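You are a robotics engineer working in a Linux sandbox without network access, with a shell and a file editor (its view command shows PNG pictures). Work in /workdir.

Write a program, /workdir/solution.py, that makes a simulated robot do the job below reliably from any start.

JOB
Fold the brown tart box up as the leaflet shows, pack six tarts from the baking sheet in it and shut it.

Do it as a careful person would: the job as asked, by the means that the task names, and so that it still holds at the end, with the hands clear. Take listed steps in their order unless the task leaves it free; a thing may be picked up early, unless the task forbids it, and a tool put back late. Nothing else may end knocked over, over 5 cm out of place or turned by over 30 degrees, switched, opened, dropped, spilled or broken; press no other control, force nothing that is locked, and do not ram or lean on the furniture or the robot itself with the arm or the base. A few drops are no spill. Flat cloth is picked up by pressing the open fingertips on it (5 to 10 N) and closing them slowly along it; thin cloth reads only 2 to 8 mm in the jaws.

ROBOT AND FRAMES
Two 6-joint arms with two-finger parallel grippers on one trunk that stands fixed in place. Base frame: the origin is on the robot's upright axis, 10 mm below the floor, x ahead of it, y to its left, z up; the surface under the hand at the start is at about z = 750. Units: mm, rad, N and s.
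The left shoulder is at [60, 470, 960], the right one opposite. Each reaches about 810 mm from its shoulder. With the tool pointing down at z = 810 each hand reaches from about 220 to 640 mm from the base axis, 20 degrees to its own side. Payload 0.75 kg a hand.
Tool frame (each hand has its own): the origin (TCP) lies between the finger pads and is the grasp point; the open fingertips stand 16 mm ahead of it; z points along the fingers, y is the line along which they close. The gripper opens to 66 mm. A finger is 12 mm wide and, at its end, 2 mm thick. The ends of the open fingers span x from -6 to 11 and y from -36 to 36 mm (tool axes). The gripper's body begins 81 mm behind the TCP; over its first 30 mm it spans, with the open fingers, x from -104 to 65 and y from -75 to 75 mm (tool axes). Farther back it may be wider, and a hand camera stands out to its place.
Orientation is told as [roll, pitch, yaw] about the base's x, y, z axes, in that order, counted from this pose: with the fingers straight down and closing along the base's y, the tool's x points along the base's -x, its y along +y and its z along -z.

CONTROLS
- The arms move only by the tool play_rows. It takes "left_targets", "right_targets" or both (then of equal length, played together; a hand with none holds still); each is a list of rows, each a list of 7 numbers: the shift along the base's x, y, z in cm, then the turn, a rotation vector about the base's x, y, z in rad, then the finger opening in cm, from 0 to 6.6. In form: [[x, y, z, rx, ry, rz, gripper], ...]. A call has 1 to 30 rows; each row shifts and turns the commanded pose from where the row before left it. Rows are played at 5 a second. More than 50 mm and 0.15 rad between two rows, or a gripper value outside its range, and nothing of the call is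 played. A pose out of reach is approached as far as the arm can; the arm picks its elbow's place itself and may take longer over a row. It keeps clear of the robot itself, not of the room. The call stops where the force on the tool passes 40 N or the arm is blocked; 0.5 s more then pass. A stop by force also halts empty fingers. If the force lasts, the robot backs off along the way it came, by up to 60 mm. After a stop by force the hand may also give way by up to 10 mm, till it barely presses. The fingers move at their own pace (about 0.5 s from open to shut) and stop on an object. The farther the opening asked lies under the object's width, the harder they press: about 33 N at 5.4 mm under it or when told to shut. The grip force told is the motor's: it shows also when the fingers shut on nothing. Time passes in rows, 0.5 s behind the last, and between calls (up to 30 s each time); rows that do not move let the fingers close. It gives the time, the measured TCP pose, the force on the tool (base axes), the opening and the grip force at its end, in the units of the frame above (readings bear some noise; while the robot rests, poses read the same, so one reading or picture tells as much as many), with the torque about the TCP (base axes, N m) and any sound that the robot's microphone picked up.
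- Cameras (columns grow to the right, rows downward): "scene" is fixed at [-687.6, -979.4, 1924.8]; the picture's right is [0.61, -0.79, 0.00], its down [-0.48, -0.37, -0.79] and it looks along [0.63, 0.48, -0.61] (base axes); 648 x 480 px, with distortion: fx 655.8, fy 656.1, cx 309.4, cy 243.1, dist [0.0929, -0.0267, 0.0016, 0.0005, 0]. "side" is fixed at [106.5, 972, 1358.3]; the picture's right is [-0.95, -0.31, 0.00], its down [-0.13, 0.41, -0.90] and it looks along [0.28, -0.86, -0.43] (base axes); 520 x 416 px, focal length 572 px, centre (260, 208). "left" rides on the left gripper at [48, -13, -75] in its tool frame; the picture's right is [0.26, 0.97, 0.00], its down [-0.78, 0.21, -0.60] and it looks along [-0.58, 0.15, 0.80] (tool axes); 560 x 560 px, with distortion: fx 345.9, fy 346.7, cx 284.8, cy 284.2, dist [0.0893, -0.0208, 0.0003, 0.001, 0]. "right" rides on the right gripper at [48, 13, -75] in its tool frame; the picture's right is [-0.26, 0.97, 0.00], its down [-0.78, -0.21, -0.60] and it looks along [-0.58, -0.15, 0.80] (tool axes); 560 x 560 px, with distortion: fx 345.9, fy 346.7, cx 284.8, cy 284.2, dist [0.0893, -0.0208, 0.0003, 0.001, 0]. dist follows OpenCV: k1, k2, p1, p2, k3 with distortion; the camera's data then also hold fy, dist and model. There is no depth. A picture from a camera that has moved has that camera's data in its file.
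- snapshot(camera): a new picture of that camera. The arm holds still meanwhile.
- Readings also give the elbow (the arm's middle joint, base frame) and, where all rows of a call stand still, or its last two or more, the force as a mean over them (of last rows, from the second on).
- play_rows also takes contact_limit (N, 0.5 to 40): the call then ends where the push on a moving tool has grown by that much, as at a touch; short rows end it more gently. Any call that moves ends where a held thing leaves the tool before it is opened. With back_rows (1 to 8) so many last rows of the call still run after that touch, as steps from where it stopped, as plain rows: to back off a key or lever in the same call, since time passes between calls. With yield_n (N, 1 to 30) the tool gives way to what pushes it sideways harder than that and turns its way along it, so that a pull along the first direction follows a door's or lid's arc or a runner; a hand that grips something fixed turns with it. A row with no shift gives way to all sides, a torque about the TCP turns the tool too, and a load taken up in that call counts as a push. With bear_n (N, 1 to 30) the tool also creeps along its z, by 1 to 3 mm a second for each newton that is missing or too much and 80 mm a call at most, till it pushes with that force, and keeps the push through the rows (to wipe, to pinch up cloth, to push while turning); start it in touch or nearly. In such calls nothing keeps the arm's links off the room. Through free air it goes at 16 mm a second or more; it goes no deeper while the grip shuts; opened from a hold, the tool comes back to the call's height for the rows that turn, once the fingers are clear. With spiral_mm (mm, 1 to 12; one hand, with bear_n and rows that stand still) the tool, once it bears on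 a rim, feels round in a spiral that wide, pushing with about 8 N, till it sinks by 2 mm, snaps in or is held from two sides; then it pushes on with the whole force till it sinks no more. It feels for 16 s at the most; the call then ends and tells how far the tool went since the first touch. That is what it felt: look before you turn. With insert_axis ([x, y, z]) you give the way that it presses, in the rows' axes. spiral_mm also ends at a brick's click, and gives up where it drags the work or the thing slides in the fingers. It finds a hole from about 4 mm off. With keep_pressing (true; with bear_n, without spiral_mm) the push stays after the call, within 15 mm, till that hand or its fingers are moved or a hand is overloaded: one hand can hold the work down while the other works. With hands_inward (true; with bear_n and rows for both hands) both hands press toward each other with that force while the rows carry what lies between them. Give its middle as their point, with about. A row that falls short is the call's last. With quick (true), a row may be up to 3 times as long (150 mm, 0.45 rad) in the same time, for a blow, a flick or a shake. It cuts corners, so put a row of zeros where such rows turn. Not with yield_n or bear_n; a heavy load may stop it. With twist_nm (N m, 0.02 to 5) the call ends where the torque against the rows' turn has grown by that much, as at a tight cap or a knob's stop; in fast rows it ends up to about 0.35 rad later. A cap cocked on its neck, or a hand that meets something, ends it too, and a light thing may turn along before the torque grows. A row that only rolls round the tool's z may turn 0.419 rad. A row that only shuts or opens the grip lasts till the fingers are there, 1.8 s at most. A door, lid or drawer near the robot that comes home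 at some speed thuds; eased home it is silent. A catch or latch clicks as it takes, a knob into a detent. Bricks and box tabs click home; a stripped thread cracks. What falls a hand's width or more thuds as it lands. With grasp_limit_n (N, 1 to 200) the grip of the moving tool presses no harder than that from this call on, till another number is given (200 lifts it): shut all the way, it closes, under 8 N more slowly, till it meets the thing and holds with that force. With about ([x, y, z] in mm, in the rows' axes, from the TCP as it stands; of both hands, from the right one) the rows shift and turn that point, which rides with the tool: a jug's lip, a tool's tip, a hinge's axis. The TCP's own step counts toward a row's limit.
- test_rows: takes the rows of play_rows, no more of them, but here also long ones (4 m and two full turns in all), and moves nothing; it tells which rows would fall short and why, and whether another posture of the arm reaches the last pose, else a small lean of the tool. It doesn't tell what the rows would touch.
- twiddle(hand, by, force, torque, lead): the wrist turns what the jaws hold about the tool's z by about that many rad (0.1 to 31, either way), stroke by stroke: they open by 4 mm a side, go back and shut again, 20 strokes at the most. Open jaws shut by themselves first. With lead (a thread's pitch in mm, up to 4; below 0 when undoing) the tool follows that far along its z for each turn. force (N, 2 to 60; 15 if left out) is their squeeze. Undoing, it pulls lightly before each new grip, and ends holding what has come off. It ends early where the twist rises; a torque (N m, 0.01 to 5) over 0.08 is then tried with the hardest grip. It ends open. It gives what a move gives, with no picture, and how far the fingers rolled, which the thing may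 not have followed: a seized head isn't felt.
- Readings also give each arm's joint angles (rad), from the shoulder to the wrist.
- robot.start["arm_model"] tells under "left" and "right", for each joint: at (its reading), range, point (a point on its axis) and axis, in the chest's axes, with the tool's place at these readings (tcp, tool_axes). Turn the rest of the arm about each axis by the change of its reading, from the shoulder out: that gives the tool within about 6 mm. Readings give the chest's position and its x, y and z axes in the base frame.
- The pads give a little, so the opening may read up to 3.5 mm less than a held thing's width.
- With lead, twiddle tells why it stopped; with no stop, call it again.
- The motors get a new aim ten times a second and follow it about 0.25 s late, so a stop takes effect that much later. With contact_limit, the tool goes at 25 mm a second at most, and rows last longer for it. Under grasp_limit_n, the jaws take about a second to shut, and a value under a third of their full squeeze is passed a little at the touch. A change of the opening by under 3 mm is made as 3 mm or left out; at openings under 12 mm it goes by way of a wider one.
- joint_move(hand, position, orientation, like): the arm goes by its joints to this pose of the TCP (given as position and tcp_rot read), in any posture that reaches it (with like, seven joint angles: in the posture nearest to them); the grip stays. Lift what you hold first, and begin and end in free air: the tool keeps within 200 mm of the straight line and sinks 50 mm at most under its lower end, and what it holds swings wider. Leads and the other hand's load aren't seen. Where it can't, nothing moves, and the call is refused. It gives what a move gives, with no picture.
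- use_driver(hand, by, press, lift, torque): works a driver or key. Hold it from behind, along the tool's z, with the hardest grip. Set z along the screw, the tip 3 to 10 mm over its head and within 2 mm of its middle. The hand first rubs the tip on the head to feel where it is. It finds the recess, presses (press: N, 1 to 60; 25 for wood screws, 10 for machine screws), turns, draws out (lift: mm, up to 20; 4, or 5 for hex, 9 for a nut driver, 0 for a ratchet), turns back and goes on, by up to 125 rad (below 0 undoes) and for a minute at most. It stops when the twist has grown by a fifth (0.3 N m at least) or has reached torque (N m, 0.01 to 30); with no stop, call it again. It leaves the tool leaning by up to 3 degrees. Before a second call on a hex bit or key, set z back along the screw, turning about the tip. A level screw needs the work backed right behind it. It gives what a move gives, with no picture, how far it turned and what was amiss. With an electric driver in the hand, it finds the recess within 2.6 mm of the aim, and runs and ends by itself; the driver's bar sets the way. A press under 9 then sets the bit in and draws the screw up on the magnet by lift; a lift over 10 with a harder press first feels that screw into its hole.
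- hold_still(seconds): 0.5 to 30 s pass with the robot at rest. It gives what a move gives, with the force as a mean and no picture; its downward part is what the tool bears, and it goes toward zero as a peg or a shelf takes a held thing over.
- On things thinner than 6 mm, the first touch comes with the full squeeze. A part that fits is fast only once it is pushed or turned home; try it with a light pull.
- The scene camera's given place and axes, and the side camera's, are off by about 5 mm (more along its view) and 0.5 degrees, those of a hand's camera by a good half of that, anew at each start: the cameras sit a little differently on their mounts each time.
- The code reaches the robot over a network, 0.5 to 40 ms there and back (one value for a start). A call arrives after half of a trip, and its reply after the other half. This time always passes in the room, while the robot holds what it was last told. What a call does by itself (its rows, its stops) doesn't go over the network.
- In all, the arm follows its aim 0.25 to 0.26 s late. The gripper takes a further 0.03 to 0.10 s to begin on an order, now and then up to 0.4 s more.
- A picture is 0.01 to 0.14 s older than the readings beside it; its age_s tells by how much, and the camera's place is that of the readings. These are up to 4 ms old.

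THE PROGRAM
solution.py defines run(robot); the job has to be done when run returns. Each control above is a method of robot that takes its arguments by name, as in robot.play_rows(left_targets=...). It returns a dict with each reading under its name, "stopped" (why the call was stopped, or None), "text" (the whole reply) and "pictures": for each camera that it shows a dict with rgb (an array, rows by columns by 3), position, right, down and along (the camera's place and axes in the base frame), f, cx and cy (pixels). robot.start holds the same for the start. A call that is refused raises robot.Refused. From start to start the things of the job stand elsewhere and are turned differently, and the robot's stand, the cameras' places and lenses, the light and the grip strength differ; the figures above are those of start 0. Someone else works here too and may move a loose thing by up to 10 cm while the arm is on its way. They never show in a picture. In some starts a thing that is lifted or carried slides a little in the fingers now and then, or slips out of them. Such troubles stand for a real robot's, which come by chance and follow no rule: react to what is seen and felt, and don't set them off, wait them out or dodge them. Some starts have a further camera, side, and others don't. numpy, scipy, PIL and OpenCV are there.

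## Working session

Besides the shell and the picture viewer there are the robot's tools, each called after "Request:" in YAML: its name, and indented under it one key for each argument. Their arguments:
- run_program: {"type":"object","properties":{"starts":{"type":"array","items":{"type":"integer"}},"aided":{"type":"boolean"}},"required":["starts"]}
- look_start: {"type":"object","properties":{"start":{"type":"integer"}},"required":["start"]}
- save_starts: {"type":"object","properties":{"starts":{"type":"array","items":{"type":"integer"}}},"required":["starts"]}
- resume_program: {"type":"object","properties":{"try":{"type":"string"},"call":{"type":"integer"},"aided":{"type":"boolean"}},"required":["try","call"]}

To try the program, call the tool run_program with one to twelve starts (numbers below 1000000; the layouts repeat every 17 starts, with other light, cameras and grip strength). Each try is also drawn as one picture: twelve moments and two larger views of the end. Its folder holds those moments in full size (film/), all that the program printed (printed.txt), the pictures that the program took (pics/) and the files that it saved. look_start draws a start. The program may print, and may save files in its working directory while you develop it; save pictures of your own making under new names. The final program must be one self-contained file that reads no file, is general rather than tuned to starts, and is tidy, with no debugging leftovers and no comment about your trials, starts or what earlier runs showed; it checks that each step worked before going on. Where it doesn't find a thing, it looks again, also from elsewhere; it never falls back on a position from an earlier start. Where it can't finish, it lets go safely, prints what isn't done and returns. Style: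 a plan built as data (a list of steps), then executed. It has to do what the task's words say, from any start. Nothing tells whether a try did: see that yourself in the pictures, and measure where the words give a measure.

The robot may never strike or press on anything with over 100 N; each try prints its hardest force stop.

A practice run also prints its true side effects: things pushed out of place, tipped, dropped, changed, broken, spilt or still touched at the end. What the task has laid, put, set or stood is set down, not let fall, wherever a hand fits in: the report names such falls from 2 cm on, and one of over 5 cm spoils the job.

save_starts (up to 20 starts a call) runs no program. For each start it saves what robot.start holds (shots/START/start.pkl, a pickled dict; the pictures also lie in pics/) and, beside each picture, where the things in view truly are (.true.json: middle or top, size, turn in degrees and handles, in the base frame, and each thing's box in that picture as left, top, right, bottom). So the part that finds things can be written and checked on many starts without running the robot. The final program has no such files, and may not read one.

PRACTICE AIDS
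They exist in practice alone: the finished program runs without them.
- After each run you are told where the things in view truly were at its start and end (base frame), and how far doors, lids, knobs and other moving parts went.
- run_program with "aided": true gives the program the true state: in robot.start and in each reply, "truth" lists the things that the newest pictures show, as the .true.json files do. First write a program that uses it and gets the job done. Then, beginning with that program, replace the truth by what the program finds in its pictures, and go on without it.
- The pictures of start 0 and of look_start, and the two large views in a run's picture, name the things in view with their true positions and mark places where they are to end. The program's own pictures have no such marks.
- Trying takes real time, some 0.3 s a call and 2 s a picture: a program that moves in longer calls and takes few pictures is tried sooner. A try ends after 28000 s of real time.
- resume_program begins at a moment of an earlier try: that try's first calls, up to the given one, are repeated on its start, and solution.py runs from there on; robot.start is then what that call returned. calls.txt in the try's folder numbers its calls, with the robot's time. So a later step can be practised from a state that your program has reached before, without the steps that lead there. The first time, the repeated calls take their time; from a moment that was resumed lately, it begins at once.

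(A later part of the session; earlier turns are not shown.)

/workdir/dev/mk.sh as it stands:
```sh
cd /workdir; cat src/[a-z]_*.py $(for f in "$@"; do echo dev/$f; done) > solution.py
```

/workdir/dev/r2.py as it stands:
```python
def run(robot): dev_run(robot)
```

```bash
cd /workdir && cat src/d_room.py src/e_bench.py src/h_tarts.py
```

```text
# ---------------------------------------------------------------- the room

CELL = 5.0
LEAFLET_HEIGHT, SHEET_HEIGHT = 290.0, 30.0


def signed_distance(region):
    outside, inside = (cv2.distanceTransform(part.astype(np.uint8), cv2.DIST_L2, 5) for part in (~region, region))
    return CELL * np.clip(outside - inside, -1000, 1000)


def opened(mask, size):
    return cv2.morphologyEx(mask.astype(np.uint8), cv2.MORPH_OPEN, cv2.getStructuringElement(cv2.MORPH_ELLIPSE, (size, size)))


class Room:
    """The table's level, and maps of the distance from the leaflet, the baking sheet and the table's edge."""

    def __init__(self, level):
        self.level, self.grid = level, table_grid(level, CELL)
        self.from_leaflet = 480 - self.grid[..., 0]
        self.from_sheet = np.full(self.grid.shape[:2], -100.0)
        self.from_edge = self.from_sheet.copy()

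    def at(self, distances, points):
        cells = np.clip(np.round((points - self.grid[0, 0])[:, :2] / CELL), 0, np.array(distances.shape) - 1)
        return distances[tuple(cells.astype(int).T)]

    def clearance(self, points, over_sheet=SHEET_HEIGHT):
        height = points[:, 2] - self.level
        return min(np.maximum(self.at(self.from_leaflet, points) + 0.25 * height, height - LEAFLET_HEIGHT).min(),
                   np.maximum(self.at(self.from_sheet, points), height - over_sheet).min())

    def covered(self, outlines):
        mask = np.zeros(self.grid.shape[:2], np.uint8)
        for corners in outlines:
            cv2.fillConvexPoly(mask, np.round((corners - self.grid[0, 0])[:, 1::-1] / CELL).astype(np.int32), 1)
        return mask > 0

    def bare(self, views, from_blank):
        """Where one of a camera's pictures shows the colour that the table has round the blank."""
        tints = []
        for view in views:
            red, green, _ = cv2.split(cv2.GaussianBlur(view.rgb, (0, 0), 1))
            seen, tint = view.sample(self.grid, (green - red) / (green + red + 40))
            tints.append(np.where(seen & (unit(view.eye - self.grid)[..., 2] > 0.4), tint, np.nan))
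        tints = np.array(tints)
        card, table = np.nanmedian(tints[:, from_blank < -10]), np.nanmedian(tints[:, abs(from_blank - 20) < 10])
        return ((tints - card) / (table - card) > 0.72).any(0)

    def chart(self, views, box):
        """Map the table, and what stands on it: the baking sheet is the small thing nearest to the box's front."""
        from_blank = signed_distance(self.covered(box.corners().values()))
        bare = np.any([self.bare([view for view in views if view.arm.name == name], from_blank) for name in HANDS], 0)
        _, parts = cv2.connectedComponents(opened(bare | (from_blank < 12), 5))
        free = parts == np.median(parts[from_blank < 0])
        table = self.covered([self.grid[free][cv2.convexHull(np.argwhere(free).astype(np.int32), returnPoints=False)[:, 0]]])
        count, things = cv2.connectedComponents(opened(table & ~free, 9))
        things = [(signed_distance(things == number) < 16) & table & ~free for number in range(1, count)]
        front = box.origin + 300 * heading(box.yaw + 90)
        small = [thing for thing in things if 20000 < thing.sum() * CELL ** 2 < 65000]
        if not small:
            raise Failed("the baking sheet is not to be seen")
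        sheet = min(small, key=lambda thing: np.linalg.norm(self.grid[thing].mean(0) - front))
        self.from_sheet, self.from_edge = signed_distance(sheet), -signed_distance(table)
        self.from_leaflet = signed_distance(np.any([thing for thing in things if thing.sum() * CELL ** 2 > 20000], 0) & ~sheet)


# ---------------------------------------------------------------- moving among things

def block(*spans):
    return np.array(list(itertools.product(*(np.linspace(a, b, int((b - a) / 40) + 2) for a, b in spans))))


HAND_BODY = np.r_[block((-30, 30), (-75, 75), (-151, -97)), block((-106, -40), (-22, 22), (-151, -104)),
                  block((40, 65), (-25, 25), (-111, -84)), block((-30, 30), (-32, 32), (-246, -190))]


def hand_points(pose):
    return pose.p + np.r_[HAND_BODY, finger(pose.gap, 1, step=36), finger(pose.gap, -1, step=36)] @ pose.R.T


def aimed(place, target, yaw):
    """An open hand at the place whose camera has the target in clear view."""
    way = unit(target - 50 * heading(yaw) - place)
    return Pose(place, tool(yaw, np.degrees(np.arccos(-way[2])), np.degrees(np.arctan2(way[1], way[0]))), 66)


class Bench(Mover):
    """The robot at its table: it knows the room and the box, and finds ways clear of them."""

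    def __init__(self, robot):
        super().__init__(robot)
        self.left, self.right = self.arms["left"], self.arms["right"]
        self.room, self.box, self.first_views = Room(745.0), None, {}
        for arm in self.arms.values():
            picture = self.robot.snapshot(camera=arm.name)["pictures"][arm.name]
            arm.find_mount(picture)
            self.first_views[arm.name] = View(picture, arm)
            self.anchor(arm)

    def other(self, arm):
        return self.left if arm is self.right else self.right

    def clearance(self, arm, q, gap, over_sheet=SHEET_HEIGHT):
        """How far the hand is from the things on the table and from the robot's own deck."""
        _, _, tcp, R = arm.links(q)
        as_read = hand_points(Pose(tcp + TCP_TO_TIPS * R[:, 2], R, gap))
        return min(self.room.clearance(hand_points(replace(arm.tips(q), gap=gap)), over_sheet),
                   np.maximum(as_read[:, 0] - ROBOT_FRONT, as_read[:, 2] - ROBOT_DECK).min(),
                   np.maximum(np.hypot(*(as_read - arm.shoulder).T[:2]) - 105, as_read[:, 2] - 1030).min())

    def free_air(self, arm, q):
        points = hand_points(arm.tips(q))
        gaps = [self.clearance(arm, q, arm.gap), points[:, 2].min() - self.room.level - 10,
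                cdist(points, hand_points(self.other(arm).tips())).min() - 20]
        if self.box:
            card = self.box.cloud()
            gaps.append(np.maximum(cdist(points[:, :2], card[:, :2]) - 20, points[:, 2:] - card[:, 2]).min())
        return min(gaps)

    def travel(self, arm, pose, near=USUAL_POSTURE):
        """Go to the pose by the joints, with the arm raised on the way as far as is needed."""
        if not arm.anchored:
            self.anchor(arm)
        start, goal = arm.planned, arm.solve(pose, near)
        wanted = min(25, self.free_air(arm, start), self.free_air(arm, goal)) - 3
        routes = []
        for lift in (0, 0.1, 0.2, 0.35, 0.5):
            raised = [np.clip(q - lift * vec(0, 1, 0.3, 0, 0, 0), *JOINT_RANGE.T) for q in (start, goal)] if lift else []
            route = [start, *raised, goal]
            room = min(self.free_air(arm, q) for a, b in zip(route, route[1:])
                       for q in np.linspace(a, b, int(np.abs(b - a) @ [12, 12, 10, 4, 4, 2]) + 2))
            routes.append((room, -lift, route))
            if room >= wanted:
                break
        self.swing(arm, max(routes)[2], pose)

    def park(self, arm):
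        pose = Pose(vec(300, -400 * arm.side, self.room.level + 260), tool(20 * arm.side), 66)
        if np.linalg.norm(arm.goal.p - pose.p) > 40:
            self.travel(arm, pose)

    def back_off(self):
        """Let go, and lift both hands clear of whatever they are at."""
        for _, arm in itertools.product(range(4), (self.right, self.left)):
            here = arm.tips()
            if here.p[2] < self.room.level + 170:
                eased = here.up(4, gap=min(arm.gap + 8, 66))
                clear = eased.back(45).up(15)
                with contextlib.suppress(Stopped, Unreachable):
                    self.glide(arm, eased, clear, clear.up(max(self.room.level + 190 - clear.p[2], 0)), speed=10, grasp_limit_n=200)

    def picture(self, arm):
        self.take(self.robot.hold_still(seconds=0.5))
        return View(self.robot.snapshot(camera=arm.name)["pictures"][arm.name], arm)

    def views_from(self, arm, poses):
        for pose in poses:
            try:
                self.travel(arm, pose)
                yield self.picture(arm)
            except Stopped:
                self.back_off()

    def foreseen(self, arm, pose):
        """The edges of the box that the camera would have in view from the pose."""
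        view = copy.copy(self.first_views[arm.name])
        view.eye, view.axes = arm.camera(arm.solve(pose, USUAL_POSTURE))
        return view.edges(self.box, 1)

    def comfortable(self, arm, pose):
        try:
            q = arm.solve(pose, USUAL_POSTURE)
        except Unreachable:
            return False
        return arm.ease(q) > 10 and self.free_air(arm, q) > 20

    # ------------------------------------------------------------ the first look round

    def overviews(self, arm):
        places = {"right": ((230, -250, 0), (330, -520, 80), (240, -480, 0), (370, -90, -90), (260, -60, 10)),
                  "left": ((330, 420, -70), (250, 300, 0), (270, 100, 0), (400, 120, 50))}
        return [Pose(vec(x, y, self.room.level + 290), tool(yaw), 66) for x, y, yaw in places[arm.name]]

    def calibration_poses(self, arm, count):
        """Poses as unlike each other as can be, from which much of the blank's outline is seen."""
        options = []
        for x, y, height, yaw in itertools.product((250, 340, 430), range(-550, 351, 100), (130, 250), range(-135, 136, 45)):
            place = vec(x, y, self.room.level + height)
            along = np.clip(0.6 * self.box.local(place)[1], -200, 90)
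            pose = aimed(place, self.box.origin + along * heading(self.box.yaw + 90), yaw)
            if pose.R[2, 2] < -cos(48) and self.comfortable(arm, pose):
                q = arm.solve(pose, USUAL_POSTURE)
                if abs(q[3]) < 1.6 and abs(q[5]) < 2.2 and looseness(self.foreseen(arm, pose).slope).trace() < 2.5:
                    options.append((q * [3, 1.5, 1.5, 1.5, 1.5, 1], pose))
        chosen = options[:1]
        while len(chosen) < min(count, len(options)):
            chosen.append(max(options, key=lambda option: min(np.linalg.norm(option[0] - q) for q, _ in chosen)))
        return [pose for _, pose in sorted(chosen, key=lambda option: option[0][5])]

    def find_blank(self, views):
        """The best of the places at which the pictures may show the flat blank."""
        places = [(merit(place, [view]), place) for view in views
                  for place in likely_places(Box(vec(350, -200, self.room.level), 0), view) if sight_blank(view, place)]
        if not places:
            raise Failed("the flat box is not to be seen")
        return max(places, key=lambda place: place[0])[1]

    def survey(self):
        """Look round, and once more if the pictures do not agree, as when a thing has been moved meanwhile."""
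        with contextlib.suppress(Failed):
            return self.look_round()
        self.look_round()

    def look_round(self):
        """Find the blank, calibrate both arms on its outline, and map the table."""
        views, sightings, self.box = [], [], None
        for arm in (self.right, self.left):
            self.park(self.other(arm))
            first = list(self.views_from(arm, self.overviews(arm)))
            self.box = self.box or self.find_blank(first)
            for view in itertools.chain(first, self.views_from(arm, self.calibration_poses(arm, 9))):
                views.append(view)
                if sighting := sight_blank(view, self.box):
                    sightings.append(sighting)
                    self.box, _ = calibrate(self.arms, self.box, sightings)
        for reach in (12, 4):
            sightings = [sighting for view in views if (sighting := sight_blank(view, self.box, reach))]
            self.box, misfits = calibrate(self.arms, self.box, sightings)
        dbg('survey', self.box.origin, round(self.box.yaw, 1), [sum(s.view.arm is a for s in sightings) for a in (self.right, self.left)], np.sort(misfits)[-4:])  # DEV
        if min(sum(each.view.arm is arm for each in sightings) for arm in self.arms.values()) < 6 or misfits.max() > 15:
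            raise Failed("the pictures of the flat box do not agree")
        for view in views:
            view.eye, view.axes = view.arm.camera(view.q)
        room = Room(self.box.origin[2])
        room.chart(views, self.box)
        self.room = room


# ---------------------------------------------------------------- the tarts

TART_RADIUS, TART_TOP, TART_GRIP, BOX_HEIGHT, CARRYING_HEIGHT = 27.0, 25.0, 3.0, 55.0, 64.0
SLOTS = np.array([(x, y, TART_TOP - 2) for y in (-34, 26) for x in (59, -59, 0)])


def likeness_to_tart(view, grid, cell, in_box):
    """How clearly, on most sides, the picture shows a tart round each point of the grid: in the box by its bright rim,
    elsewhere by being more orange than its surroundings."""
    red, green, blue = cv2.split(view.rgb)
    ridges = cv2.dilate(cv2.morphologyEx(np.log(green + 20), cv2.MORPH_TOPHAT, np.ones((7, 7))), np.ones((3, 3)))
    seen, orange, ridges = view.sample(grid, (red - blue) / (red + blue + 60), ridges)
    seen = cv2.erode(np.float32(seen & (unit(view.eye - grid)[..., 2] > 0.6)), np.ones((5, 5)))
    orange = cv2.GaussianBlur(orange, (0, 0), 1.2 / cell)

    def rings(image, *radii):
        return np.array([[cv2.warpAffine(image, np.c_[np.eye(2), -radius / cell * heading(way)[:2]], image.shape[::-1])
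                          for way in np.arange(0, 360, 22.5)] for radius in radii])

    sides = np.where(in_box, 0.6 * (rings(ridges, 22.5, 25).max(0) - rings(ridges, 12, 15).mean(0)),
                     rings(orange, 18.5, 21.5).max(0) - rings(orange, 27, 31).min(0))
    in_view = rings(seen, 18, 31).min(0) > 0.99
    return np.where(in_view.sum(0) >= 13, np.sort(np.where(in_view, sides, 1), 0)[1:7].mean(0), np.nan)


def tarts_in(views, box, centre, span, cell=2.0):
    """The middles of the tarts' tops that the pictures show round the centre, the clearest first."""
    steps = np.arange(-span, span + 1, cell)
    grid = vec(*centre[:2], box.origin[2] + TART_TOP) + np.stack(np.meshgrid(steps, steps, 0, indexing="ij"), -1)[:, :, 0]
    local = box.local(grid)
    in_box, on_card = within_walls(local) > 16, (np.abs(local + 110 * Y) < (125, 215, 100)).all(-1)
    maps = np.reshape([likeness_to_tart(view, grid, cell, in_box) for view in views], (-1, *in_box.shape))
    likeness, tarts = np.nansum(maps, 0) / np.maximum(np.isfinite(maps).sum(0), 1) * (in_box | ~on_card), []
    SCORES.clear()  # DEV
    while likeness.max() > 0.065:
        peak = grid[np.unravel_index(likeness.argmax(), likeness.shape)]
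        near = np.linalg.norm(grid - peak, axis=-1) < 40
        tarts.append(np.average(grid[near], 0, np.maximum(likeness[near] - 0.7 * likeness.max(), 0)))
        SCORES.append(likeness.max())  # DEV
        likeness[near] = 0
    return np.reshape(tarts, (-1, 3))
SCORES = []  # DEV


def tart_grip(top, yaw, tilt, gap):
    R = tool(yaw, tilt, yaw)
    return Pose(top + (11 - abs(tilt) / 15) * R[:, 2], R, gap)


def within_walls(points):
    """How far points in the box's frame lie inside its walls."""
    return np.minimum(105 - np.abs(points[..., 0]), 75 - np.abs(points[..., 1] + 1.5))


def packing_and_shutting(angles, tilt):
    """The moves that decide where the box has to stand, if the hand may lean so far to reach its back row."""
    grips = [tart_grip(slot, -60 if slot[0] >= 0 else -85, tilt if slot[1] < 0 else tilt - 16, 60) for slot in SLOTS]
    return [Move("left", [pose]) for grip in grips for pose in (grip, grip.up(CARRYING_HEIGHT))] + shut_lid(angles)


class Packer(Folder):
    """Finds the tarts and sets them in the box with the left hand."""

    def bring_near(self):
        """Put the box as near to the left hand as there is room for."""
        for tilt in (22, 28, 34, 40):
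            with contextlib.suppress(Failed):
                self.prepare(lambda angles: packing_and_shutting(angles, tilt))
                return self.park(self.right)
        raise Failed("the left hand cannot reach into the box")

    def view_of(self, target, side):
        """A picture of the spot from a little to one side, or None if the left hand cannot get there."""
        way = target - self.left.shoulder
        yaw = np.degrees(np.arctan2(way[1], way[0])) + 15 * side
        poses = [aimed(target + 190 * Z - short * heading(yaw) + 40 * side * heading(yaw - 90), target, yaw)
                 for short in range(50, 300, 30)]
        return next(self.views_from(self.left, [pose for pose in poses if self.comfortable(self.left, pose)][:2]), None)

    def packed_tarts(self, set_down):
        """The tarts in the box; one that was set down there and is not made out is taken to be at its slot."""
        views = list(filter(None, [self.view_of(self.box.origin, side) for side in (-1, 1)]))
        if not self.glance(self.left, {}):
            self.look({})
            self.bring_near()
            views = list(filter(None, [self.view_of(self.box.origin, side) for side in (-1, 1)]))
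        tarts = tarts_in(views, self.box, self.box.origin, 150)
        tarts = tarts[within_walls(self.box.local(tarts)) > 0]
        self.report_tarts(tarts)  # DEV
        slots = self.slots()[sorted(set_down)]
        unseen = slots[cdist(slots, tarts).min(1, initial=1000) > 35]
        return np.r_[tarts, unseen[:max(len(set_down) - len(tarts), 0)]]

    def loose_tarts(self, tried):
        """The tarts outside the box: look at the sheet, and farther round till one is seen that has not been tried."""
        sheet = self.room.grid[self.room.from_sheet < 0].mean(0)
        between, views = (sheet + self.box.origin) / 2, []
        for targets in ([sheet] * 2, [sheet + 110 * heading(way) for way in (-90, 0, 90, 180)],
                        [between + 170 * heading(way) for way in (0, 180)]):
            views += filter(None, map(self.view_of, targets, itertools.cycle((-1, 1))))
            tarts = tarts_in(views, self.box, between, 400)
            tarts = tarts[np.minimum(self.room.at(self.room.from_edge, tarts), self.room.at(self.room.from_leaflet, tarts)) > 12]
            dbg('  loose', len(tarts), *[f'{x*100:.0f}' for x in SCORES])  # DEV
            if (cdist(tarts, tried) > 15).all(1).any():
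                break
        return tarts

    def slots(self):
        return self.box.origin + SLOTS @ turn(Z, self.box.yaw).T

    def fit_of(self, grip, others):
        """How much room, up to 5 mm, the left hand has in this grip on a tart."""
        try:
            postures = [self.left.solve(pose, USUAL_POSTURE) for pose in (grip, grip.up(CARRYING_HEIGHT))]
        except Unreachable:
            return -1000
        points = grip.p + np.r_[HAND_BODY, finger(grip.gap, 1, step=4), finger(grip.gap, -1, step=4)] @ grip.R.T
        local = self.box.local(points)
        walls = within_walls(local) if within_walls(self.box.local(grip.p)) > 0 else -10 - within_walls(local)
        beside = cdist(points[:, :2], others[:, :2]).min(1, initial=1000) - TART_RADIUS
        return min(5, *[self.left.ease(q) / 4 for q in postures], self.clearance(self.left, postures[0], grip.gap, 0),
                   np.maximum(walls, local[:, 2] - BOX_HEIGHT).min() + 5, np.maximum(beside, local[:, 2] - TART_TOP).min())

    def grips(self, tart, slot, others):
        """The hand's yaw at the tart and at the slot, and the tilt that it keeps on the way."""
        options = []
        for tilt in range(-6, 43, 3):
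            fits, yaws = zip(*[max((self.fit_of(tart_grip(top, yaw, tilt, gap), others) - abs(yaw + 50) / 100, yaw)
                                   for yaw in range(-140, 41, 10)) for top, gap in ((tart, 66), (slot, 61))])
            options.append((min(fits) - abs(tilt) / 10, *yaws, tilt))
        fit, *angles = max(options)
        dbg('  grips', tart[:2].round(), round(fit), angles)  # DEV
        if fit < -8:
            raise Unreachable
        return angles

    def lower(self, pose, move):
        """Bring the hand down to the pose, making up for what it is off on the way."""
        move(pose.up(26), 7)
        move(pose.moved(np.clip(self.left.goal.p - self.left.tips().p, -6, 6)), 4)

    def carry(self, pose, speed):
        """Move the tart in the jaws; a stop ends that only if the tart is gone or the stop comes again."""
        for _ in range(3):
            with contextlib.suppress(Stopped):
                self.left.goal = replace(self.left.goal, gap=0)
                self.glide(self.left, replace(pose, gap=0), speed=speed, holding=True, grasp_limit_n=TART_GRIP)
                if self.left.gap > TART_RADIUS:
                    return
            if self.left.gap < TART_RADIUS:
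                break
        raise Stopped("the tart cannot be carried on")

    def transfer(self, tart, slot, others):
        """Take a tart, after a look from close by, and set it down at the slot."""
        arm, (first_yaw, last_yaw, tilt) = self.left, self.grips(tart, slot, others)
        self.travel(arm, tart_grip(tart, first_yaw, tilt, 66).back(75))
        seen = [each for each in tarts_in([self.picture(arm)], self.box, tart, 70, 1) if np.linalg.norm(each - tart) < 20]
        if not seen:
            raise Stopped("the tart is not where it was")
        tart = seen[0]
        self.lower(tart_grip(tart, first_yaw, tilt, 66), lambda pose, speed: self.glide(arm, pose, speed=speed))
        held = (tart - arm.tips().p) @ arm.goal.R * (1, 0, 1)
        self.carry(arm.goal, 40)
        self.take(self.robot.hold_still(seconds=1))
        dbg('  held', tart[:2].round(), held.round(), 'gap', arm.gap, arm.grip, f'{SCORES[-1]:.2f}')  # DEV
        self.empty, way = False, []
        for top, yaw in zip(np.linspace(tart, slot, 40), np.linspace(first_yaw, last_yaw, 40)):
            R = tool(yaw, tilt, yaw)
            way.append(Pose(top - R @ held, R, 0))
        outside = [pose for pose in way if within_walls(self.box.local(pose.p)) < -50][-1:]
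        for pose in (way[0].up(32), *[pose.up(height) for pose in outside for height in (32, CARRYING_HEIGHT)]):
            self.carry(pose, 12)
        if not outside:
            self.carry(way[0].up(CARRYING_HEIGHT), 12)
        self.carry(way[-1].up(CARRYING_HEIGHT), 12)
        self.lower(way[-1], self.carry)
        dbg('  set', self.box.local(arm.tips().p + arm.tips().R @ held).round(), 'gap', arm.gap, arm.grip)  # DEV
        free = replace(arm.goal, gap=min(arm.gap + 10, 66))
        self.glide(arm, free, free, speed=40)
        self.glide(arm, free.up(20), free.up(CARRYING_HEIGHT), speed=6)

    def pack(self):
        """Set tarts in the free slots, those that lie astray in the box first, till all six are in their places."""
        self.bring_near()
        set_down, tried = set(), np.empty((0, 3))
        for _ in range(18):
            tarts = self.packed_tarts(set_down)
            waiting = np.flatnonzero((cdist(tarts, self.slots()).min(1) > 16) & (cdist(tarts, tried) > 10).all(1))
            if not len(waiting):
                if len(tarts) >= len(SLOTS):
                    return
                loose = self.loose_tarts(tried)
                waiting, tarts = np.argsort((cdist(loose, tried) < 15).sum(1), kind="stable"), np.r_[loose, tarts]
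            for number in waiting[:1]:
                others, tried = np.delete(tarts, number, 0), np.r_[tried, tarts[[number]]]
                space = cdist(self.slots(), others).min(1, initial=2 * TART_RADIUS - 6)
                try:
                    if space.max() > 2 * TART_RADIUS - 14:
                        self.transfer(tarts[number], self.slots()[space.argmax()], others)
                        set_down.add(space.argmax())
                except (Stopped, Unreachable) as why:
                    dbg('  !! tart:', repr(why))  # DEV
                    self.back_off()
        raise Failed("not all six tarts are seen in the box")
```

```bash
cd /workdir && sh dev/mk.sh r2.py && python3 -c "import solution" && cat dev/sum.py dev/det.sh dev/ed.py
```

```text
"""sum.py [NNN] [from [to]]: one line per step"""
import sys,glob,re,os
n=sys.argv[1] if len(sys.argv)>1 and sys.argv[1]!='-' else sorted(os.listdir('/workdir/runs'))[-1][:3]
lo=int(sys.argv[2]) if len(sys.argv)>2 else 0; hi=int(sys.argv[3]) if len(sys.argv)>3 else 99
for d in sorted(glob.glob(f'/workdir/runs/{n}*')):
    print('==',d[14:]); out=[]; k=-1
    for l in open(d+'/dbg.txt'):
        l=re.sub(r' +',' ',l.strip())
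        if m:=re.match(r'-- (\d+) .* #(\d+) t=(\d+)',l):
            k=int(m[1])
            if lo<=k<=hi: out.append(f'\n{k}#{m[2]}:')
            continue
        if not lo<=k<=hi and not l.startswith(('end','FAILED')): continue
        if m:=re.match(r'#(\d+) look \[(.*?)\] (-?\d+) (\d+)/(\d+) ?(?:off \[ ?(\S+) (\S+) ?\] (\S+))?(.*)',l):
            s=m[9].strip(); s=re.sub(r'(\w+)=(-?\d+)\((-?\d+)\)',lambda x:f'{x[1]}={x[3]}' if abs(int(x[2])-int(x[3]))<4 else x[0],s)
            if k>14: s=re.sub(r' ?c[23]=\S+','',s).strip()
            if m[6] and (max(abs(float(m[6])),abs(float(m[7])))>7.5 or abs(float(m[8]))>1.5): s+=f' OFF({m[6]},{m[7]},{m[8]})'
            if int(m[4])<.65*int(m[5]): s+=f' {m[4]}/{m[5]}'
            out.append(s+';')
        elif l.startswith('glance'):
            m=re.search(r'(\d+)/(\d+)',l)
            if int(m[1])<.3*int(m[2])-3: out.append('gl'+m[0])
        elif m:=re.match(r'place (\S+) -> (\S+) \[ ?(\S+) (\S+) ?\] (\S+) (\w+)',l): out.append(f'mv({m[1]}>{m[2]} {float(m[3]):.0f},{float(m[4]):.0f},{m[5]})' if m[6]=='True' else f'stay({m[1]})')
        elif 'TEXT' in l:
            m=re.search(r'(\d+(?:\.\d)?) N',l); c=l.split()[0]
            if 'left the tool' in l: continue
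            out.append(f'{c}!{m[1]}N' if m and 'stop' in l else f'{c} '+l.split('TEXT')[1].strip()[:40])
        elif m:=re.match(r'#\d+ tarts (\d+)',l): out.append('T'+m[1])
        elif l.startswith(('grips','held','set [','loose')): continue
        elif l.startswith('!! tart'): out.append('TART:'+l[18:50])
        elif l.startswith('!!'): out.append('BACK' if 'force' in l else 'BACK'+l[20:45])
        else: out.append(l)
    print(' '.join(out).strip())
# det.sh run from_call to_call
awk -v a=$2 -v b=$3 '{ if (match($0,/#[0-9]+/)) n=substr($0,RSTART+1,RLENGTH-1)+0; if (n>=a && n<=b) print }' /workdir/runs/$1/det.txt | tr -s ' ' | sed 's/\.0,/,/g; s/\.0\]/]/g; s/\. / /g; s/\.\]/]/g; s/\[ /[/g; s/-0 /0 /g; s/-0\]/0]/g' | cut -c1-150
"""ed(file, old, new): exact replacement that must match once; cut(file, start, end, new)"""
import glob
def _p(f): return glob.glob(f'/workdir/src/{f}_*.py')[0] if len(f)==1 else '/workdir/'+f
def ed(f,old,new,n=1):
    s=open(_p(f)).read(); assert s.count(old)==n or (n==0 and old in s),(f,s.count(old),old[:70]); open(_p(f),'w').write(s.replace(old,new))
def cut(f,a,b,new):
    s=open(_p(f)).read(); assert s.count(a)==1,(f,s.count(a),a); i=s.index(a); j=s.index(b,i+len(a)) if b else len(s); open(_p(f),'w').write(s[:i]+new+s[j:])
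```

Request:
run_program:
  starts: [17,18,19,20,21,22,23,24,25,26,27,28]
  aided: true

```text
start 17: the program ran to its end; ended at 1971 s after 998 calls; force stops 1, the hardest at 40 N; side effects: none; picture: runs/069_start17/film.png
truly, at the start (base frame, mm): brown tart box middle [293.0, -237.0, 751.0], turned 176.0 degrees; tart middle [535.0, 5.0, 764.0], turned -140.0 degrees; brown tart box inside top [293.0, -238.0, 753.0], turned 176.0 degrees; tart middle [558.0, 76.0, 764.0], turned 146.0 degrees; tart middle [460.0, 29.0, 764.0], turned -103.0 degrees; tart middle [506.0, 173.0, 764.0], turned 109.0 degrees; tart middle [483.0, 101.0, 764.0], turned -177.0 degrees; tart middle [581.0, 148.0, 764.0], turned 72.0 degrees; brown tart box left side middle [425.0, -246.0, 751.0], turned to 0.0 degrees (shut 90.0, open 0.0); brown tart box left front ear middle [433.0, -139.0, 751.0], turned to -0.0 degrees (shut 90.0, open 0.0); brown tart box front wall middle [301.0, -130.0, 751.0], turned to -0.0 degrees (shut 90.0, open 0.0); brown tart box wall top middle [303.0, -101.0, 751.0], turned to -0.0 degrees (shut 90.0, open 0.0); brown tart box inner wall middle [305.0, -72.0, 751.0], turned to -0.0 degrees (shut 90.0, open 0.0); brown tart box left back ear middle [417.0, -353.0, 751.0], turned to 0.0 degrees (shut 90.0, open 0.0); brown tart box back wall middle [285.0, -344.0, 751.0], turned to -0.0 degrees (shut 90.0, open 0.0); baking sheet middle [520.0, 89.0, 755.0], turned 162.0 degrees
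truly, at the end (base frame, mm): brown tart box middle [406.0, -243.0, 751.0], turned 170.0 degrees; tart middle [535.0, 5.0, 764.0], turned -140.0 degrees; brown tart box inside top [406.0, -244.0, 753.0], turned 170.0 degrees; tart middle [558.0, 76.0, 764.0], turned 146.0 degrees; tart middle [460.0, 29.0, 764.0], turned -103.0 degrees; tart middle [506.0, 173.0, 764.0], turned 109.0 degrees; tart middle [483.0, 101.0, 764.0], turned -177.0 degrees; tart middle [581.0, 148.0, 764.0], turned 72.0 degrees; brown tart box inner wall middle [421.0, -156.0, 805.0], turned to 72.8 degrees (shut 90.0, open 0.0); brown tart box wall top middle [425.0, -132.0, 795.0], turned to 40.3 degrees (shut 90.0, open 0.0); brown tart box front wall middle [422.0, -147.0, 772.0], turned to 52.1 degrees (shut 90.0, open 0.0); brown tart box left front ear middle [498.0, -176.0, 779.0], turned to 84.5 degrees (shut 90.0, open 0.0); brown tart box right front ear middle [343.0, -150.0, 778.0], turned to 86.1 degrees (shut 90.0, open 0.0); brown tart box left side middle [512.0, -261.0, 777.0], turned to 86.2 degrees (shut 90.0, open 0.0); brown tart box right side middle [300.0, -225.0, 777.0], turned to 88.3 degrees (shut 90.0, open 0.0); brown tart box left back ear middle [471.0, -338.0, 779.0], turned to 81.3 degrees (shut 90.0, open 0.0)
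truly, parts that move: brown tart box left side turns from 90 (shut) to 0 (open) degrees: 0 at the start, 0 to 147.5 on the way, 86.2 at the end; brown tart box left front ear turns from 90 (shut) to 0 (open) degrees: -0 at the start, -26.1 to 133.2 on the way, 84.5 at the end; brown tart box front wall turns from 90 (shut) to 0 (open) degrees: -0 at the start, -4.4 to 90.6 on the way, 52.1 at the end; brown tart box wall top turns from 90 (shut) to 0 (open) degrees: -0 at the start, -0 to 70.1 on the way, 40.3 at the end; brown tart box inner wall turns from 90 (shut) to 0 (open) degrees: -0 at the start, -1.1 to 123 on the way, 72.8 at the end; brown tart box left back ear turns from 90 (shut) to 0 (open) degrees: 0 at the start, -26.4 to 145.1 on the way, 81.3 at the end; brown tart box back wall turns from 90 (shut) to 0 (open) degrees: -0 at the start, -0.1 to 0.2 on the way, 0 at the end; brown tart box right side turns from 90 (shut) to 0 (open) degrees: -0 at the start, -0 to 156.8 on the way, 88.3 at the end

start 18: the program ran to its end; ended at 1540 s after 783 calls; force stops 4, the hardest at 47 N; side effects: none; picture: runs/069_start18/film.png
truly, at the start (base frame, mm): brown tart box middle [304.0, -207.0, 732.0], turned 179.0 degrees; tart middle [448.0, 218.0, 745.0], turned 49.0 degrees; brown tart box inside top [304.0, -208.0, 734.0], turned 179.0 degrees; tart middle [373.0, 202.0, 745.0], turned 123.0 degrees; tart middle [314.0, 110.0, 745.0], turned 160.0 degrees; tart middle [464.0, 141.0, 745.0], turned 12.0 degrees; tart middle [298.0, 186.0, 745.0], turned -163.0 degrees; tart middle [389.0, 126.0, 745.0], turned 86.0 degrees; baking sheet middle [381.0, 164.0, 736.0], turned 102.0 degrees; brown tart box front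 wall middle [306.0, -99.0, 732.0], turned to -0.0 degrees (shut 90.0, open 0.0); brown tart box wall top middle [307.0, -70.0, 732.0], turned to -0.0 degrees (shut 90.0, open 0.0); brown tart box inner wall middle [308.0, -42.0, 732.0], turned to -0.0 degrees (shut 90.0, open 0.0); brown tart box left front ear middle [438.0, -102.0, 732.0], turned to -0.0 degrees (shut 90.0, open 0.0); brown tart box left side middle [436.0, -209.0, 732.0], turned to 0.0 degrees (shut 90.0, open 0.0); brown tart box back wall middle [302.0, -314.0, 732.0], turned to -0.0 degrees (shut 90.0, open 0.0); brown tart box left back ear middle [434.0, -316.0, 732.0], turned to 0.0 degrees (shut 90.0, open 0.0)
truly, at the end (base frame, mm): brown tart box middle [358.0, 3.0, 747.0], turned 131.0 degrees; tart middle [448.0, 218.0, 745.0], turned 49.0 degrees; brown tart box inside top [357.0, 2.0, 749.0], turned 131.0 degrees; tart middle [373.0, 202.0, 745.0], turned 123.0 degrees; tart middle [313.0, 111.0, 745.0], turned 160.0 degrees; tart middle [464.0, 141.0, 745.0], turned 12.0 degrees; tart middle [298.0, 186.0, 745.0], turned -163.0 degrees; tart middle [390.0, 126.0, 745.0], turned 86.0 degrees; baking sheet middle [381.0, 164.0, 736.0], turned 102.0 degrees; brown tart box right front ear middle [368.0, 110.0, 782.0], turned to 87.5 degrees (shut 90.0, open 0.0); brown tart box right side middle [289.0, 80.0, 782.0], turned to 90.3 degrees (shut 90.0, open 0.0); brown tart box left lid wing middle [278.0, -228.0, 733.0], turned to 2.1 degrees (shut 90.0, open 0.0); brown tart box inner wall middle [432.0, 61.0, 812.0], turned to 72.7 degrees (shut 90.0, open 0.0); brown tart box wall top middle [446.0, 74.0, 795.0], turned to 17.5 degrees (shut 90.0, open 0.0); brown tart box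 lid flap middle [127.0, -199.0, 743.0], turned to 0.3 degrees (shut 90.0, open 0.0); brown tart box front wall middle [432.0, 65.0, 771.0], turned to 51.2 degrees (shut 90.0, open 0.0)
truly, parts that move: brown tart box front wall turns from 90 (shut) to 0 (open) degrees: -0 at the start, -4.5 to 91.6 on the way, 51.2 at the end; brown tart box wall top turns from 90 (shut) to 0 (open) degrees: -0 at the start, -0 to 38.7 on the way, 17.5 at the end; brown tart box inner wall turns from 90 (shut) to 0 (open) degrees: -0 at the start, -0.2 to 125.6 on the way, 72.7 at the end; brown tart box left front ear turns from 90 (shut) to 0 (open) degrees: -0 at the start, -40.2 to 139.5 on the way, 83.1 at the end; brown tart box left side turns from 90 (shut) to 0 (open) degrees: 0 at the start, 0 to 149.9 on the way, 84.8 at the end; brown tart box back wall turns from 90 (shut) to 0 (open) degrees: -0 at the start, -0.4 to 1 on the way, 1 at the end; brown tart box left back ear turns from 90 (shut) to 0 (open) degrees: 0 at the start, -40.6 to 145 on the way, 82.8 at the end; brown tart box lid turns from 90 (shut) to 0 (open) degrees: 0 at the start, -0.1 to 1.1 on the way, 1.1 at the end

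start 19: the program ran to its end; ended at 1069 s after 587 calls; force stops 17, the hardest at 45 N; side effects: none; picture: runs/069_start19/film.png
truly, at the start (base frame, mm): brown tart box middle [328.0, -305.0, 740.0], turned 156.0 degrees; tart middle [569.0, 31.0, 754.0], turned -89.0 degrees; brown tart box inside top [328.0, -306.0, 741.0], turned 156.0 degrees; tart middle [503.0, -11.0, 754.0], turned -52.0 degrees; tart middle [421.0, 117.0, 754.0], turned 160.0 degrees; tart middle [528.0, 95.0, 754.0], turned -163.0 degrees; tart middle [462.0, 53.0, 754.0], turned -126.0 degrees; tart middle [487.0, 159.0, 754.0], turned 123.0 degrees; baking sheet middle [495.0, 74.0, 744.0], turned -147.0 degrees; brown tart box front wall middle [371.0, -206.0, 740.0], turned to -0.0 degrees (shut 90.0, open 0.0); brown tart box wall top middle [383.0, -180.0, 740.0], turned to -0.0 degrees (shut 90.0, open 0.0); brown tart box inner wall middle [394.0, -154.0, 740.0], turned to -0.0 degrees (shut 90.0, open 0.0); brown tart box right front ear middle [250.0, -153.0, 740.0], turned to -0.0 degrees (shut 90.0, open 0.0); brown tart box right side middle [207.0, -252.0, 740.0], turned to 0.0 degrees (shut 90.0, open 0.0); brown tart box left front ear middle [492.0, -259.0, 740.0], turned to -0.0 degrees (shut 90.0, open 0.0); brown tart box left side middle [449.0, -357.0, 740.0], turned to 0.0 degrees (shut 90.0, open 0.0)
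truly, at the end (base frame, mm): brown tart box middle [403.0, -277.0, 740.0], turned 171.0 degrees; tart middle [569.0, 31.0, 754.0], turned -89.0 degrees; brown tart box inside top [403.0, -278.0, 741.0], turned 171.0 degrees; tart middle [503.0, -11.0, 754.0], turned -52.0 degrees; tart middle [421.0, 117.0, 754.0], turned 160.0 degrees; tart middle [528.0, 95.0, 754.0], turned -163.0 degrees; tart middle [462.0, 53.0, 754.0], turned -126.0 degrees; tart middle [487.0, 159.0, 754.0], turned 123.0 degrees; brown tart box right side middle [273.0, -256.0, 740.0], turned to -0.0 degrees (shut 90.0, open 0.0); brown tart box right front ear middle [290.0, -150.0, 740.0], turned to 0.2 degrees (shut 90.0, open 0.0); brown tart box front wall middle [420.0, -171.0, 740.0], turned to -0.0 degrees (shut 90.0, open 0.0); brown tart box right back ear middle [256.0, -361.0, 740.0], turned to 0.1 degrees (shut 90.0, open 0.0); brown tart box back wall middle [387.0, -383.0, 740.0], turned to -0.0 degrees (shut 90.0, open 0.0); brown tart box left side middle [509.0, -293.0, 765.0], turned to 89.9 degrees (shut 90.0, open 0.0); brown tart box wall top middle [425.0, -142.0, 740.0], turned to 0.0 degrees (shut 90.0, open 0.0); brown tart box inner wall middle [429.0, -114.0, 740.0], turned to -0.0 degrees (shut 90.0, open 0.0)
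truly, parts that move: brown tart box front wall turns from 90 (shut) to 0 (open) degrees: -0 at the start, -0 to 0.2 on the way, -0 at the end; brown tart box wall top turns from 90 (shut) to 0 (open) degrees: -0 at the start, -0 to -0 on the way, 0 at the end; brown tart box inner wall turns from 90 (shut) to 0 (open) degrees: -0 at the start, -0 to -0 on the way, -0 at the end; brown tart box right front ear turns from 90 (shut) to 0 (open) degrees: -0 at the start, -0 to 0.2 on the way, 0.2 at the end; brown tart box right side turns from 90 (shut) to 0 (open) degrees: 0 at the start, -0.1 to 0 on the way, -0 at the end; brown tart box left front ear turns from 90 (shut) to 0 (open) degrees: -0 at the start, -72.1 to -0 on the way, -24.5 at the end; brown tart box left side turns from 90 (shut) to 0 (open) degrees: 0 at the start, 0 to 159 on the way, 89.9 at the end; brown tart box back wall turns from 90 (shut) to 0 (open) degrees: -0 at the start, -0.4 to -0 on the way, -0 at the end

start 20: the program ran to its end; ended at 2108 s after 1076 calls; force stops 5, the hardest at 41 N; side effects: none; picture: runs/069_start20/film.png
truly, at the start (base frame, mm): brown tart box middle [368.0, -193.0, 733.0], turned 163.0 degrees; tart middle [423.0, 132.0, 746.0], turned -90.0 degrees; brown tart box inside top [367.0, -195.0, 734.0], turned 163.0 degrees; tart middle [501.0, 281.0, 746.0], turned 95.0 degrees; tart middle [424.0, 207.0, 746.0], turned -16.0 degrees; tart middle [500.0, 131.0, 746.0], turned -53.0 degrees; tart middle [500.0, 206.0, 746.0], turned 21.0 degrees; tart middle [424.0, 281.0, 746.0], turned 58.0 degrees; brown tart box wall top middle [407.0, -63.0, 733.0], turned to -0.0 degrees (shut 90.0, open 0.0); brown tart box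 front wall middle [399.0, -90.0, 733.0], turned to -0.0 degrees (shut 90.0, open 0.0); brown tart box inner wall middle [415.0, -36.0, 733.0], turned to -0.0 degrees (shut 90.0, open 0.0); brown tart box right front ear middle [272.0, -52.0, 733.0], turned to -0.0 degrees (shut 90.0, open 0.0); brown tart box right side middle [241.0, -155.0, 733.0], turned to 0.0 degrees (shut 90.0, open 0.0); baking sheet middle [462.0, 206.0, 736.0], turned 0.0 degrees; brown tart box left front ear middle [525.0, -128.0, 733.0], turned to -0.0 degrees (shut 90.0, open 0.0); brown tart box left side middle [494.0, -231.0, 733.0], turned to 0.0 degrees (shut 90.0, open 0.0)
truly, at the end (base frame, mm): brown tart box middle [351.0, -267.0, 733.0], turned 162.0 degrees; tart middle [423.0, 132.0, 746.0], turned -90.0 degrees; brown tart box inside top [350.0, -268.0, 734.0], turned 162.0 degrees; tart middle [501.0, 281.0, 746.0], turned 95.0 degrees; tart middle [424.0, 207.0, 746.0], turned -16.0 degrees; tart middle [500.0, 131.0, 746.0], turned -53.0 degrees; tart middle [500.0, 206.0, 746.0], turned 21.0 degrees; tart middle [424.0, 281.0, 746.0], turned 58.0 degrees; brown tart box inner wall middle [379.0, -183.0, 786.0], turned to 72.4 degrees (shut 90.0, open 0.0); brown tart box wall top middle [387.0, -160.0, 776.0], turned to 40.1 degrees (shut 90.0, open 0.0); brown tart box front wall middle [382.0, -174.0, 753.0], turned to 52.0 degrees (shut 90.0, open 0.0); brown tart box left front ear middle [450.0, -215.0, 759.0], turned to 86.5 degrees (shut 90.0, open 0.0); brown tart box right front ear middle [303.0, -167.0, 758.0], turned to 88.0 degrees (shut 90.0, open 0.0); brown tart box left side middle [452.0, -301.0, 758.0], turned to 88.8 degrees (shut 90.0, open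 0.0); brown tart box right side middle [250.0, -233.0, 758.0], turned to 90.8 degrees (shut 90.0, open 0.0); brown tart box left back ear middle [399.0, -371.0, 759.0], turned to 79.8 degrees (shut 90.0, open 0.0)
truly, parts that move: brown tart box wall top turns from 90 (shut) to 0 (open) degrees: -0 at the start, -0 to 70.7 on the way, 40.1 at the end; brown tart box front wall turns from 90 (shut) to 0 (open) degrees: -0 at the start, -4.5 to 90.6 on the way, 52 at the end; brown tart box inner wall turns from 90 (shut) to 0 (open) degrees: -0 at the start, -1 to 124.3 on the way, 72.4 at the end; brown tart box right front ear turns from 90 (shut) to 0 (open) degrees: -0 at the start, -53 to 150.8 on the way, 88 at the end; brown tart box right side turns from 90 (shut) to 0 (open) degrees: 0 at the start, 0 to 155.5 on the way, 90.8 at the end; brown tart box left front ear turns from 90 (shut) to 0 (open) degrees: -0 at the start, -64.4 to 132.3 on the way, 86.5 at the end; brown tart box left side turns from 90 (shut) to 0 (open) degrees: 0 at the start, 0 to 157.3 on the way, 88.8 at the end; brown tart box back wall turns from 90 (shut) to 0 (open) degrees: -0 at the start, -0.6 to 2.2 on the way, 2 at the end

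start 21: the program ran to its end; ended at 2435 s after 1202 calls; force stops 2, the hardest at 49 N; side effects: none; picture: runs/069_start21/film.png
truly, at the start (base frame, mm): brown tart box middle [330.0, -244.0, 735.0], turned 155.0 degrees; tart middle [431.0, 163.0, 749.0], turned 138.0 degrees; brown tart box inside top [330.0, -245.0, 737.0], turned 155.0 degrees; tart middle [353.0, 201.0, 749.0], turned 175.0 degrees; tart middle [398.0, 93.0, 749.0], turned -148.0 degrees; tart middle [319.0, 131.0, 749.0], turned -111.0 degrees; tart middle [465.0, 233.0, 749.0], turned 64.0 degrees; tart middle [386.0, 271.0, 749.0], turned 101.0 degrees; brown tart box inner wall middle [399.0, -94.0, 735.0], turned to -0.0 degrees (shut 90.0, open 0.0); brown tart box wall top middle [387.0, -120.0, 735.0], turned to -0.0 degrees (shut 90.0, open 0.0); brown tart box front wall middle [375.0, -146.0, 735.0], turned to -0.0 degrees (shut 90.0, open 0.0); brown tart box left front ear middle [495.0, -201.0, 735.0], turned to -0.0 degrees (shut 90.0, open 0.0); brown tart box right front ear middle [255.0, -91.0, 735.0], turned to -0.0 degrees (shut 90.0, open 0.0); brown tart box left side middle [451.0, -299.0, 735.0], turned to 0.0 degrees (shut 90.0, open 0.0); baking sheet middle [392.0, 182.0, 739.0], turned 154.0 degrees; brown tart box right side middle [210.0, -189.0, 735.0], turned to 0.0 degrees (shut 90.0, open 0.0)
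truly, at the end (base frame, mm): brown tart box middle [383.0, 9.0, 755.0], turned 146.0 degrees; tart middle [431.0, 163.0, 749.0], turned 138.0 degrees; brown tart box inside top [382.0, 8.0, 757.0], turned 146.0 degrees; tart middle [353.0, 201.0, 749.0], turned 175.0 degrees; tart middle [398.0, 93.0, 749.0], turned -147.0 degrees; tart middle [319.0, 132.0, 749.0], turned -110.0 degrees; tart middle [465.0, 233.0, 749.0], turned 64.0 degrees; tart middle [386.0, 271.0, 749.0], turned 101.0 degrees; brown tart box right front ear middle [360.0, 119.0, 793.0], turned to 81.7 degrees (shut 90.0, open 0.0); baking sheet middle [392.0, 182.0, 739.0], turned 154.0 degrees; brown tart box lid flap middle [212.0, -245.0, 736.0], turned to 1.2 degrees (shut 90.0, open 0.0); brown tart box wall top middle [445.0, 101.0, 810.0], turned to 29.4 degrees (shut 90.0, open 0.0); brown tart box inner wall middle [433.0, 83.0, 827.0], turned to 62.4 degrees (shut 90.0, open 0.0); brown tart box right side middle [291.0, 68.0, 781.0], turned to 83.6 degrees (shut 90.0, open 0.0); brown tart box front wall middle [436.0, 89.0, 785.0], turned to 49.2 degrees (shut 90.0, open 0.0); brown tart box left lid wing middle [366.0, -234.0, 739.0], turned to 0.8 degrees (shut 90.0, open 0.0)
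truly, parts that move: brown tart box inner wall turns from 90 (shut) to 0 (open) degrees: -0 at the start, -1.3 to 109.9 on the way, 62.4 at the end; brown tart box wall top turns from 90 (shut) to 0 (open) degrees: -0 at the start, -0 to 55.3 on the way, 29.4 at the end; brown tart box front wall turns from 90 (shut) to 0 (open) degrees: -0 at the start, -3.9 to 88.9 on the way, 49.2 at the end; brown tart box left front ear turns from 90 (shut) to 0 (open) degrees: -0 at the start, -14.1 to 135.2 on the way, 80.2 at the end; brown tart box right front ear turns from 90 (shut) to 0 (open) degrees: -0 at the start, -18.9 to 142.3 on the way, 81.7 at the end; brown tart box left side turns from 90 (shut) to 0 (open) degrees: 0 at the start, 0 to 141.4 on the way, 81.7 at the end; brown tart box right side turns from 90 (shut) to 0 (open) degrees: 0 at the start, 0 to 143 on the way, 83.6 at the end; brown tart box right back ear turns from 90 (shut) to 0 (open) degrees: 0 at the start, -18.9 to 143.1 on the way, 80.2 at the end

start 22: the program ran to its end; ended at 1184 s after 558 calls; force stops 1, the hardest at 41 N; side effects: none; picture: runs/069_start22/film.png
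truly, at the start (base frame, mm): brown tart box middle [398.0, -130.0, 742.0], turned -178.0 degrees; tart middle [464.0, 312.0, 754.0], turned 78.0 degrees; brown tart box inside top [398.0, -132.0, 743.0], turned -178.0 degrees; tart middle [568.0, 271.0, 754.0], turned 41.0 degrees; tart middle [594.0, 202.0, 754.0], turned -33.0 degrees; tart middle [543.0, 341.0, 754.0], turned 115.0 degrees; tart middle [515.0, 173.0, 754.0], turned -70.0 degrees; tart middle [489.0, 243.0, 754.0], turned 4.0 degrees; brown tart box front wall middle [395.0, -23.0, 742.0], turned to -0.0 degrees (shut 90.0, open 0.0); brown tart box wall top middle [394.0, 6.0, 742.0], turned to -0.0 degrees (shut 90.0, open 0.0); brown tart box inner wall middle [393.0, 34.0, 742.0], turned to -0.0 degrees (shut 90.0, open 0.0); brown tart box right front ear middle [263.0, -27.0, 742.0], turned to -0.0 degrees (shut 90.0, open 0.0); brown tart box right side middle [266.0, -135.0, 742.0], turned to 0.0 degrees (shut 90.0, open 0.0); brown tart box left front ear middle [527.0, -19.0, 742.0], turned to -0.0 degrees (shut 90.0, open 0.0); brown tart box left side middle [530.0, -126.0, 742.0], turned to 0.0 degrees (shut 90.0, open 0.0); brown tart box back wall middle [401.0, -238.0, 742.0], turned to -0.0 degrees (shut 90.0, open 0.0)
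truly, at the end (base frame, mm): brown tart box middle [495.0, -226.0, 742.0], turned 172.0 degrees; tart middle [464.0, 312.0, 754.0], turned 78.0 degrees; brown tart box inside top [495.0, -228.0, 743.0], turned 172.0 degrees; tart middle [568.0, 271.0, 754.0], turned 41.0 degrees; tart middle [594.0, 202.0, 754.0], turned -33.0 degrees; tart middle [543.0, 341.0, 754.0], turned 115.0 degrees; tart middle [515.0, 173.0, 754.0], turned -70.0 degrees; tart middle [489.0, 243.0, 754.0], turned 4.0 degrees; brown tart box back wall middle [481.0, -332.0, 742.0], turned to -0.0 degrees (shut 90.0, open 0.0); brown tart box lid middle [468.0, -433.0, 742.0], turned to 0.0 degrees (shut 90.0, open 0.0); brown tart box right lid wing middle [347.0, -421.0, 742.0], turned to 0.0 degrees (shut 90.0, open 0.0); brown tart box right back ear middle [351.0, -314.0, 742.0], turned to 0.1 degrees (shut 90.0, open 0.0); brown tart box left back ear middle [593.0, -346.0, 767.0], turned to -5.3 degrees (shut 90.0, open 0.0); brown tart box lid flap middle [455.0, -530.0, 742.0], turned to 0.0 degrees (shut 90.0, open 0.0); brown tart box right side middle [364.0, -208.0, 742.0], turned to 0.0 degrees (shut 90.0, open 0.0); brown tart box left lid wing middle [588.0, -453.0, 742.0], turned to 0.0 degrees (shut 90.0, open 0.0)
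truly, parts that move: brown tart box front wall turns from 90 (shut) to 0 (open) degrees: -0 at the start, -0 to 0.3 on the way, 0 at the end; brown tart box wall top turns from 90 (shut) to 0 (open) degrees: -0 at the start, -0 to 0.1 on the way, 0 at the end; brown tart box inner wall turns from 90 (shut) to 0 (open) degrees: -0 at the start, -0 to -0 on the way, 0 at the end; brown tart box right front ear turns from 90 (shut) to 0 (open) degrees: -0 at the start, -0 to 1 on the way, 1 at the end; brown tart box right side turns from 90 (shut) to 0 (open) degrees: 0 at the start, -0.1 to 1.8 on the way, 0 at the end; brown tart box left front ear turns from 90 (shut) to 0 (open) degrees: -0 at the start, -18.4 to -0 on the way, -5.2 at the end; brown tart box left side turns from 90 (shut) to 0 (open) degrees: 0 at the start, 0 to 143 on the way, 82.6 at the end; brown tart box back wall turns from 90 (shut) to 0 (open) degrees: -0 at the start, -0.1 to 0.1 on the way, -0 at the end

start 23: the program ran to its end; ended at 3180 s after 1591 calls; force stops 3, the hardest at 44 N; side effects: none; picture: runs/069_start23/film.png
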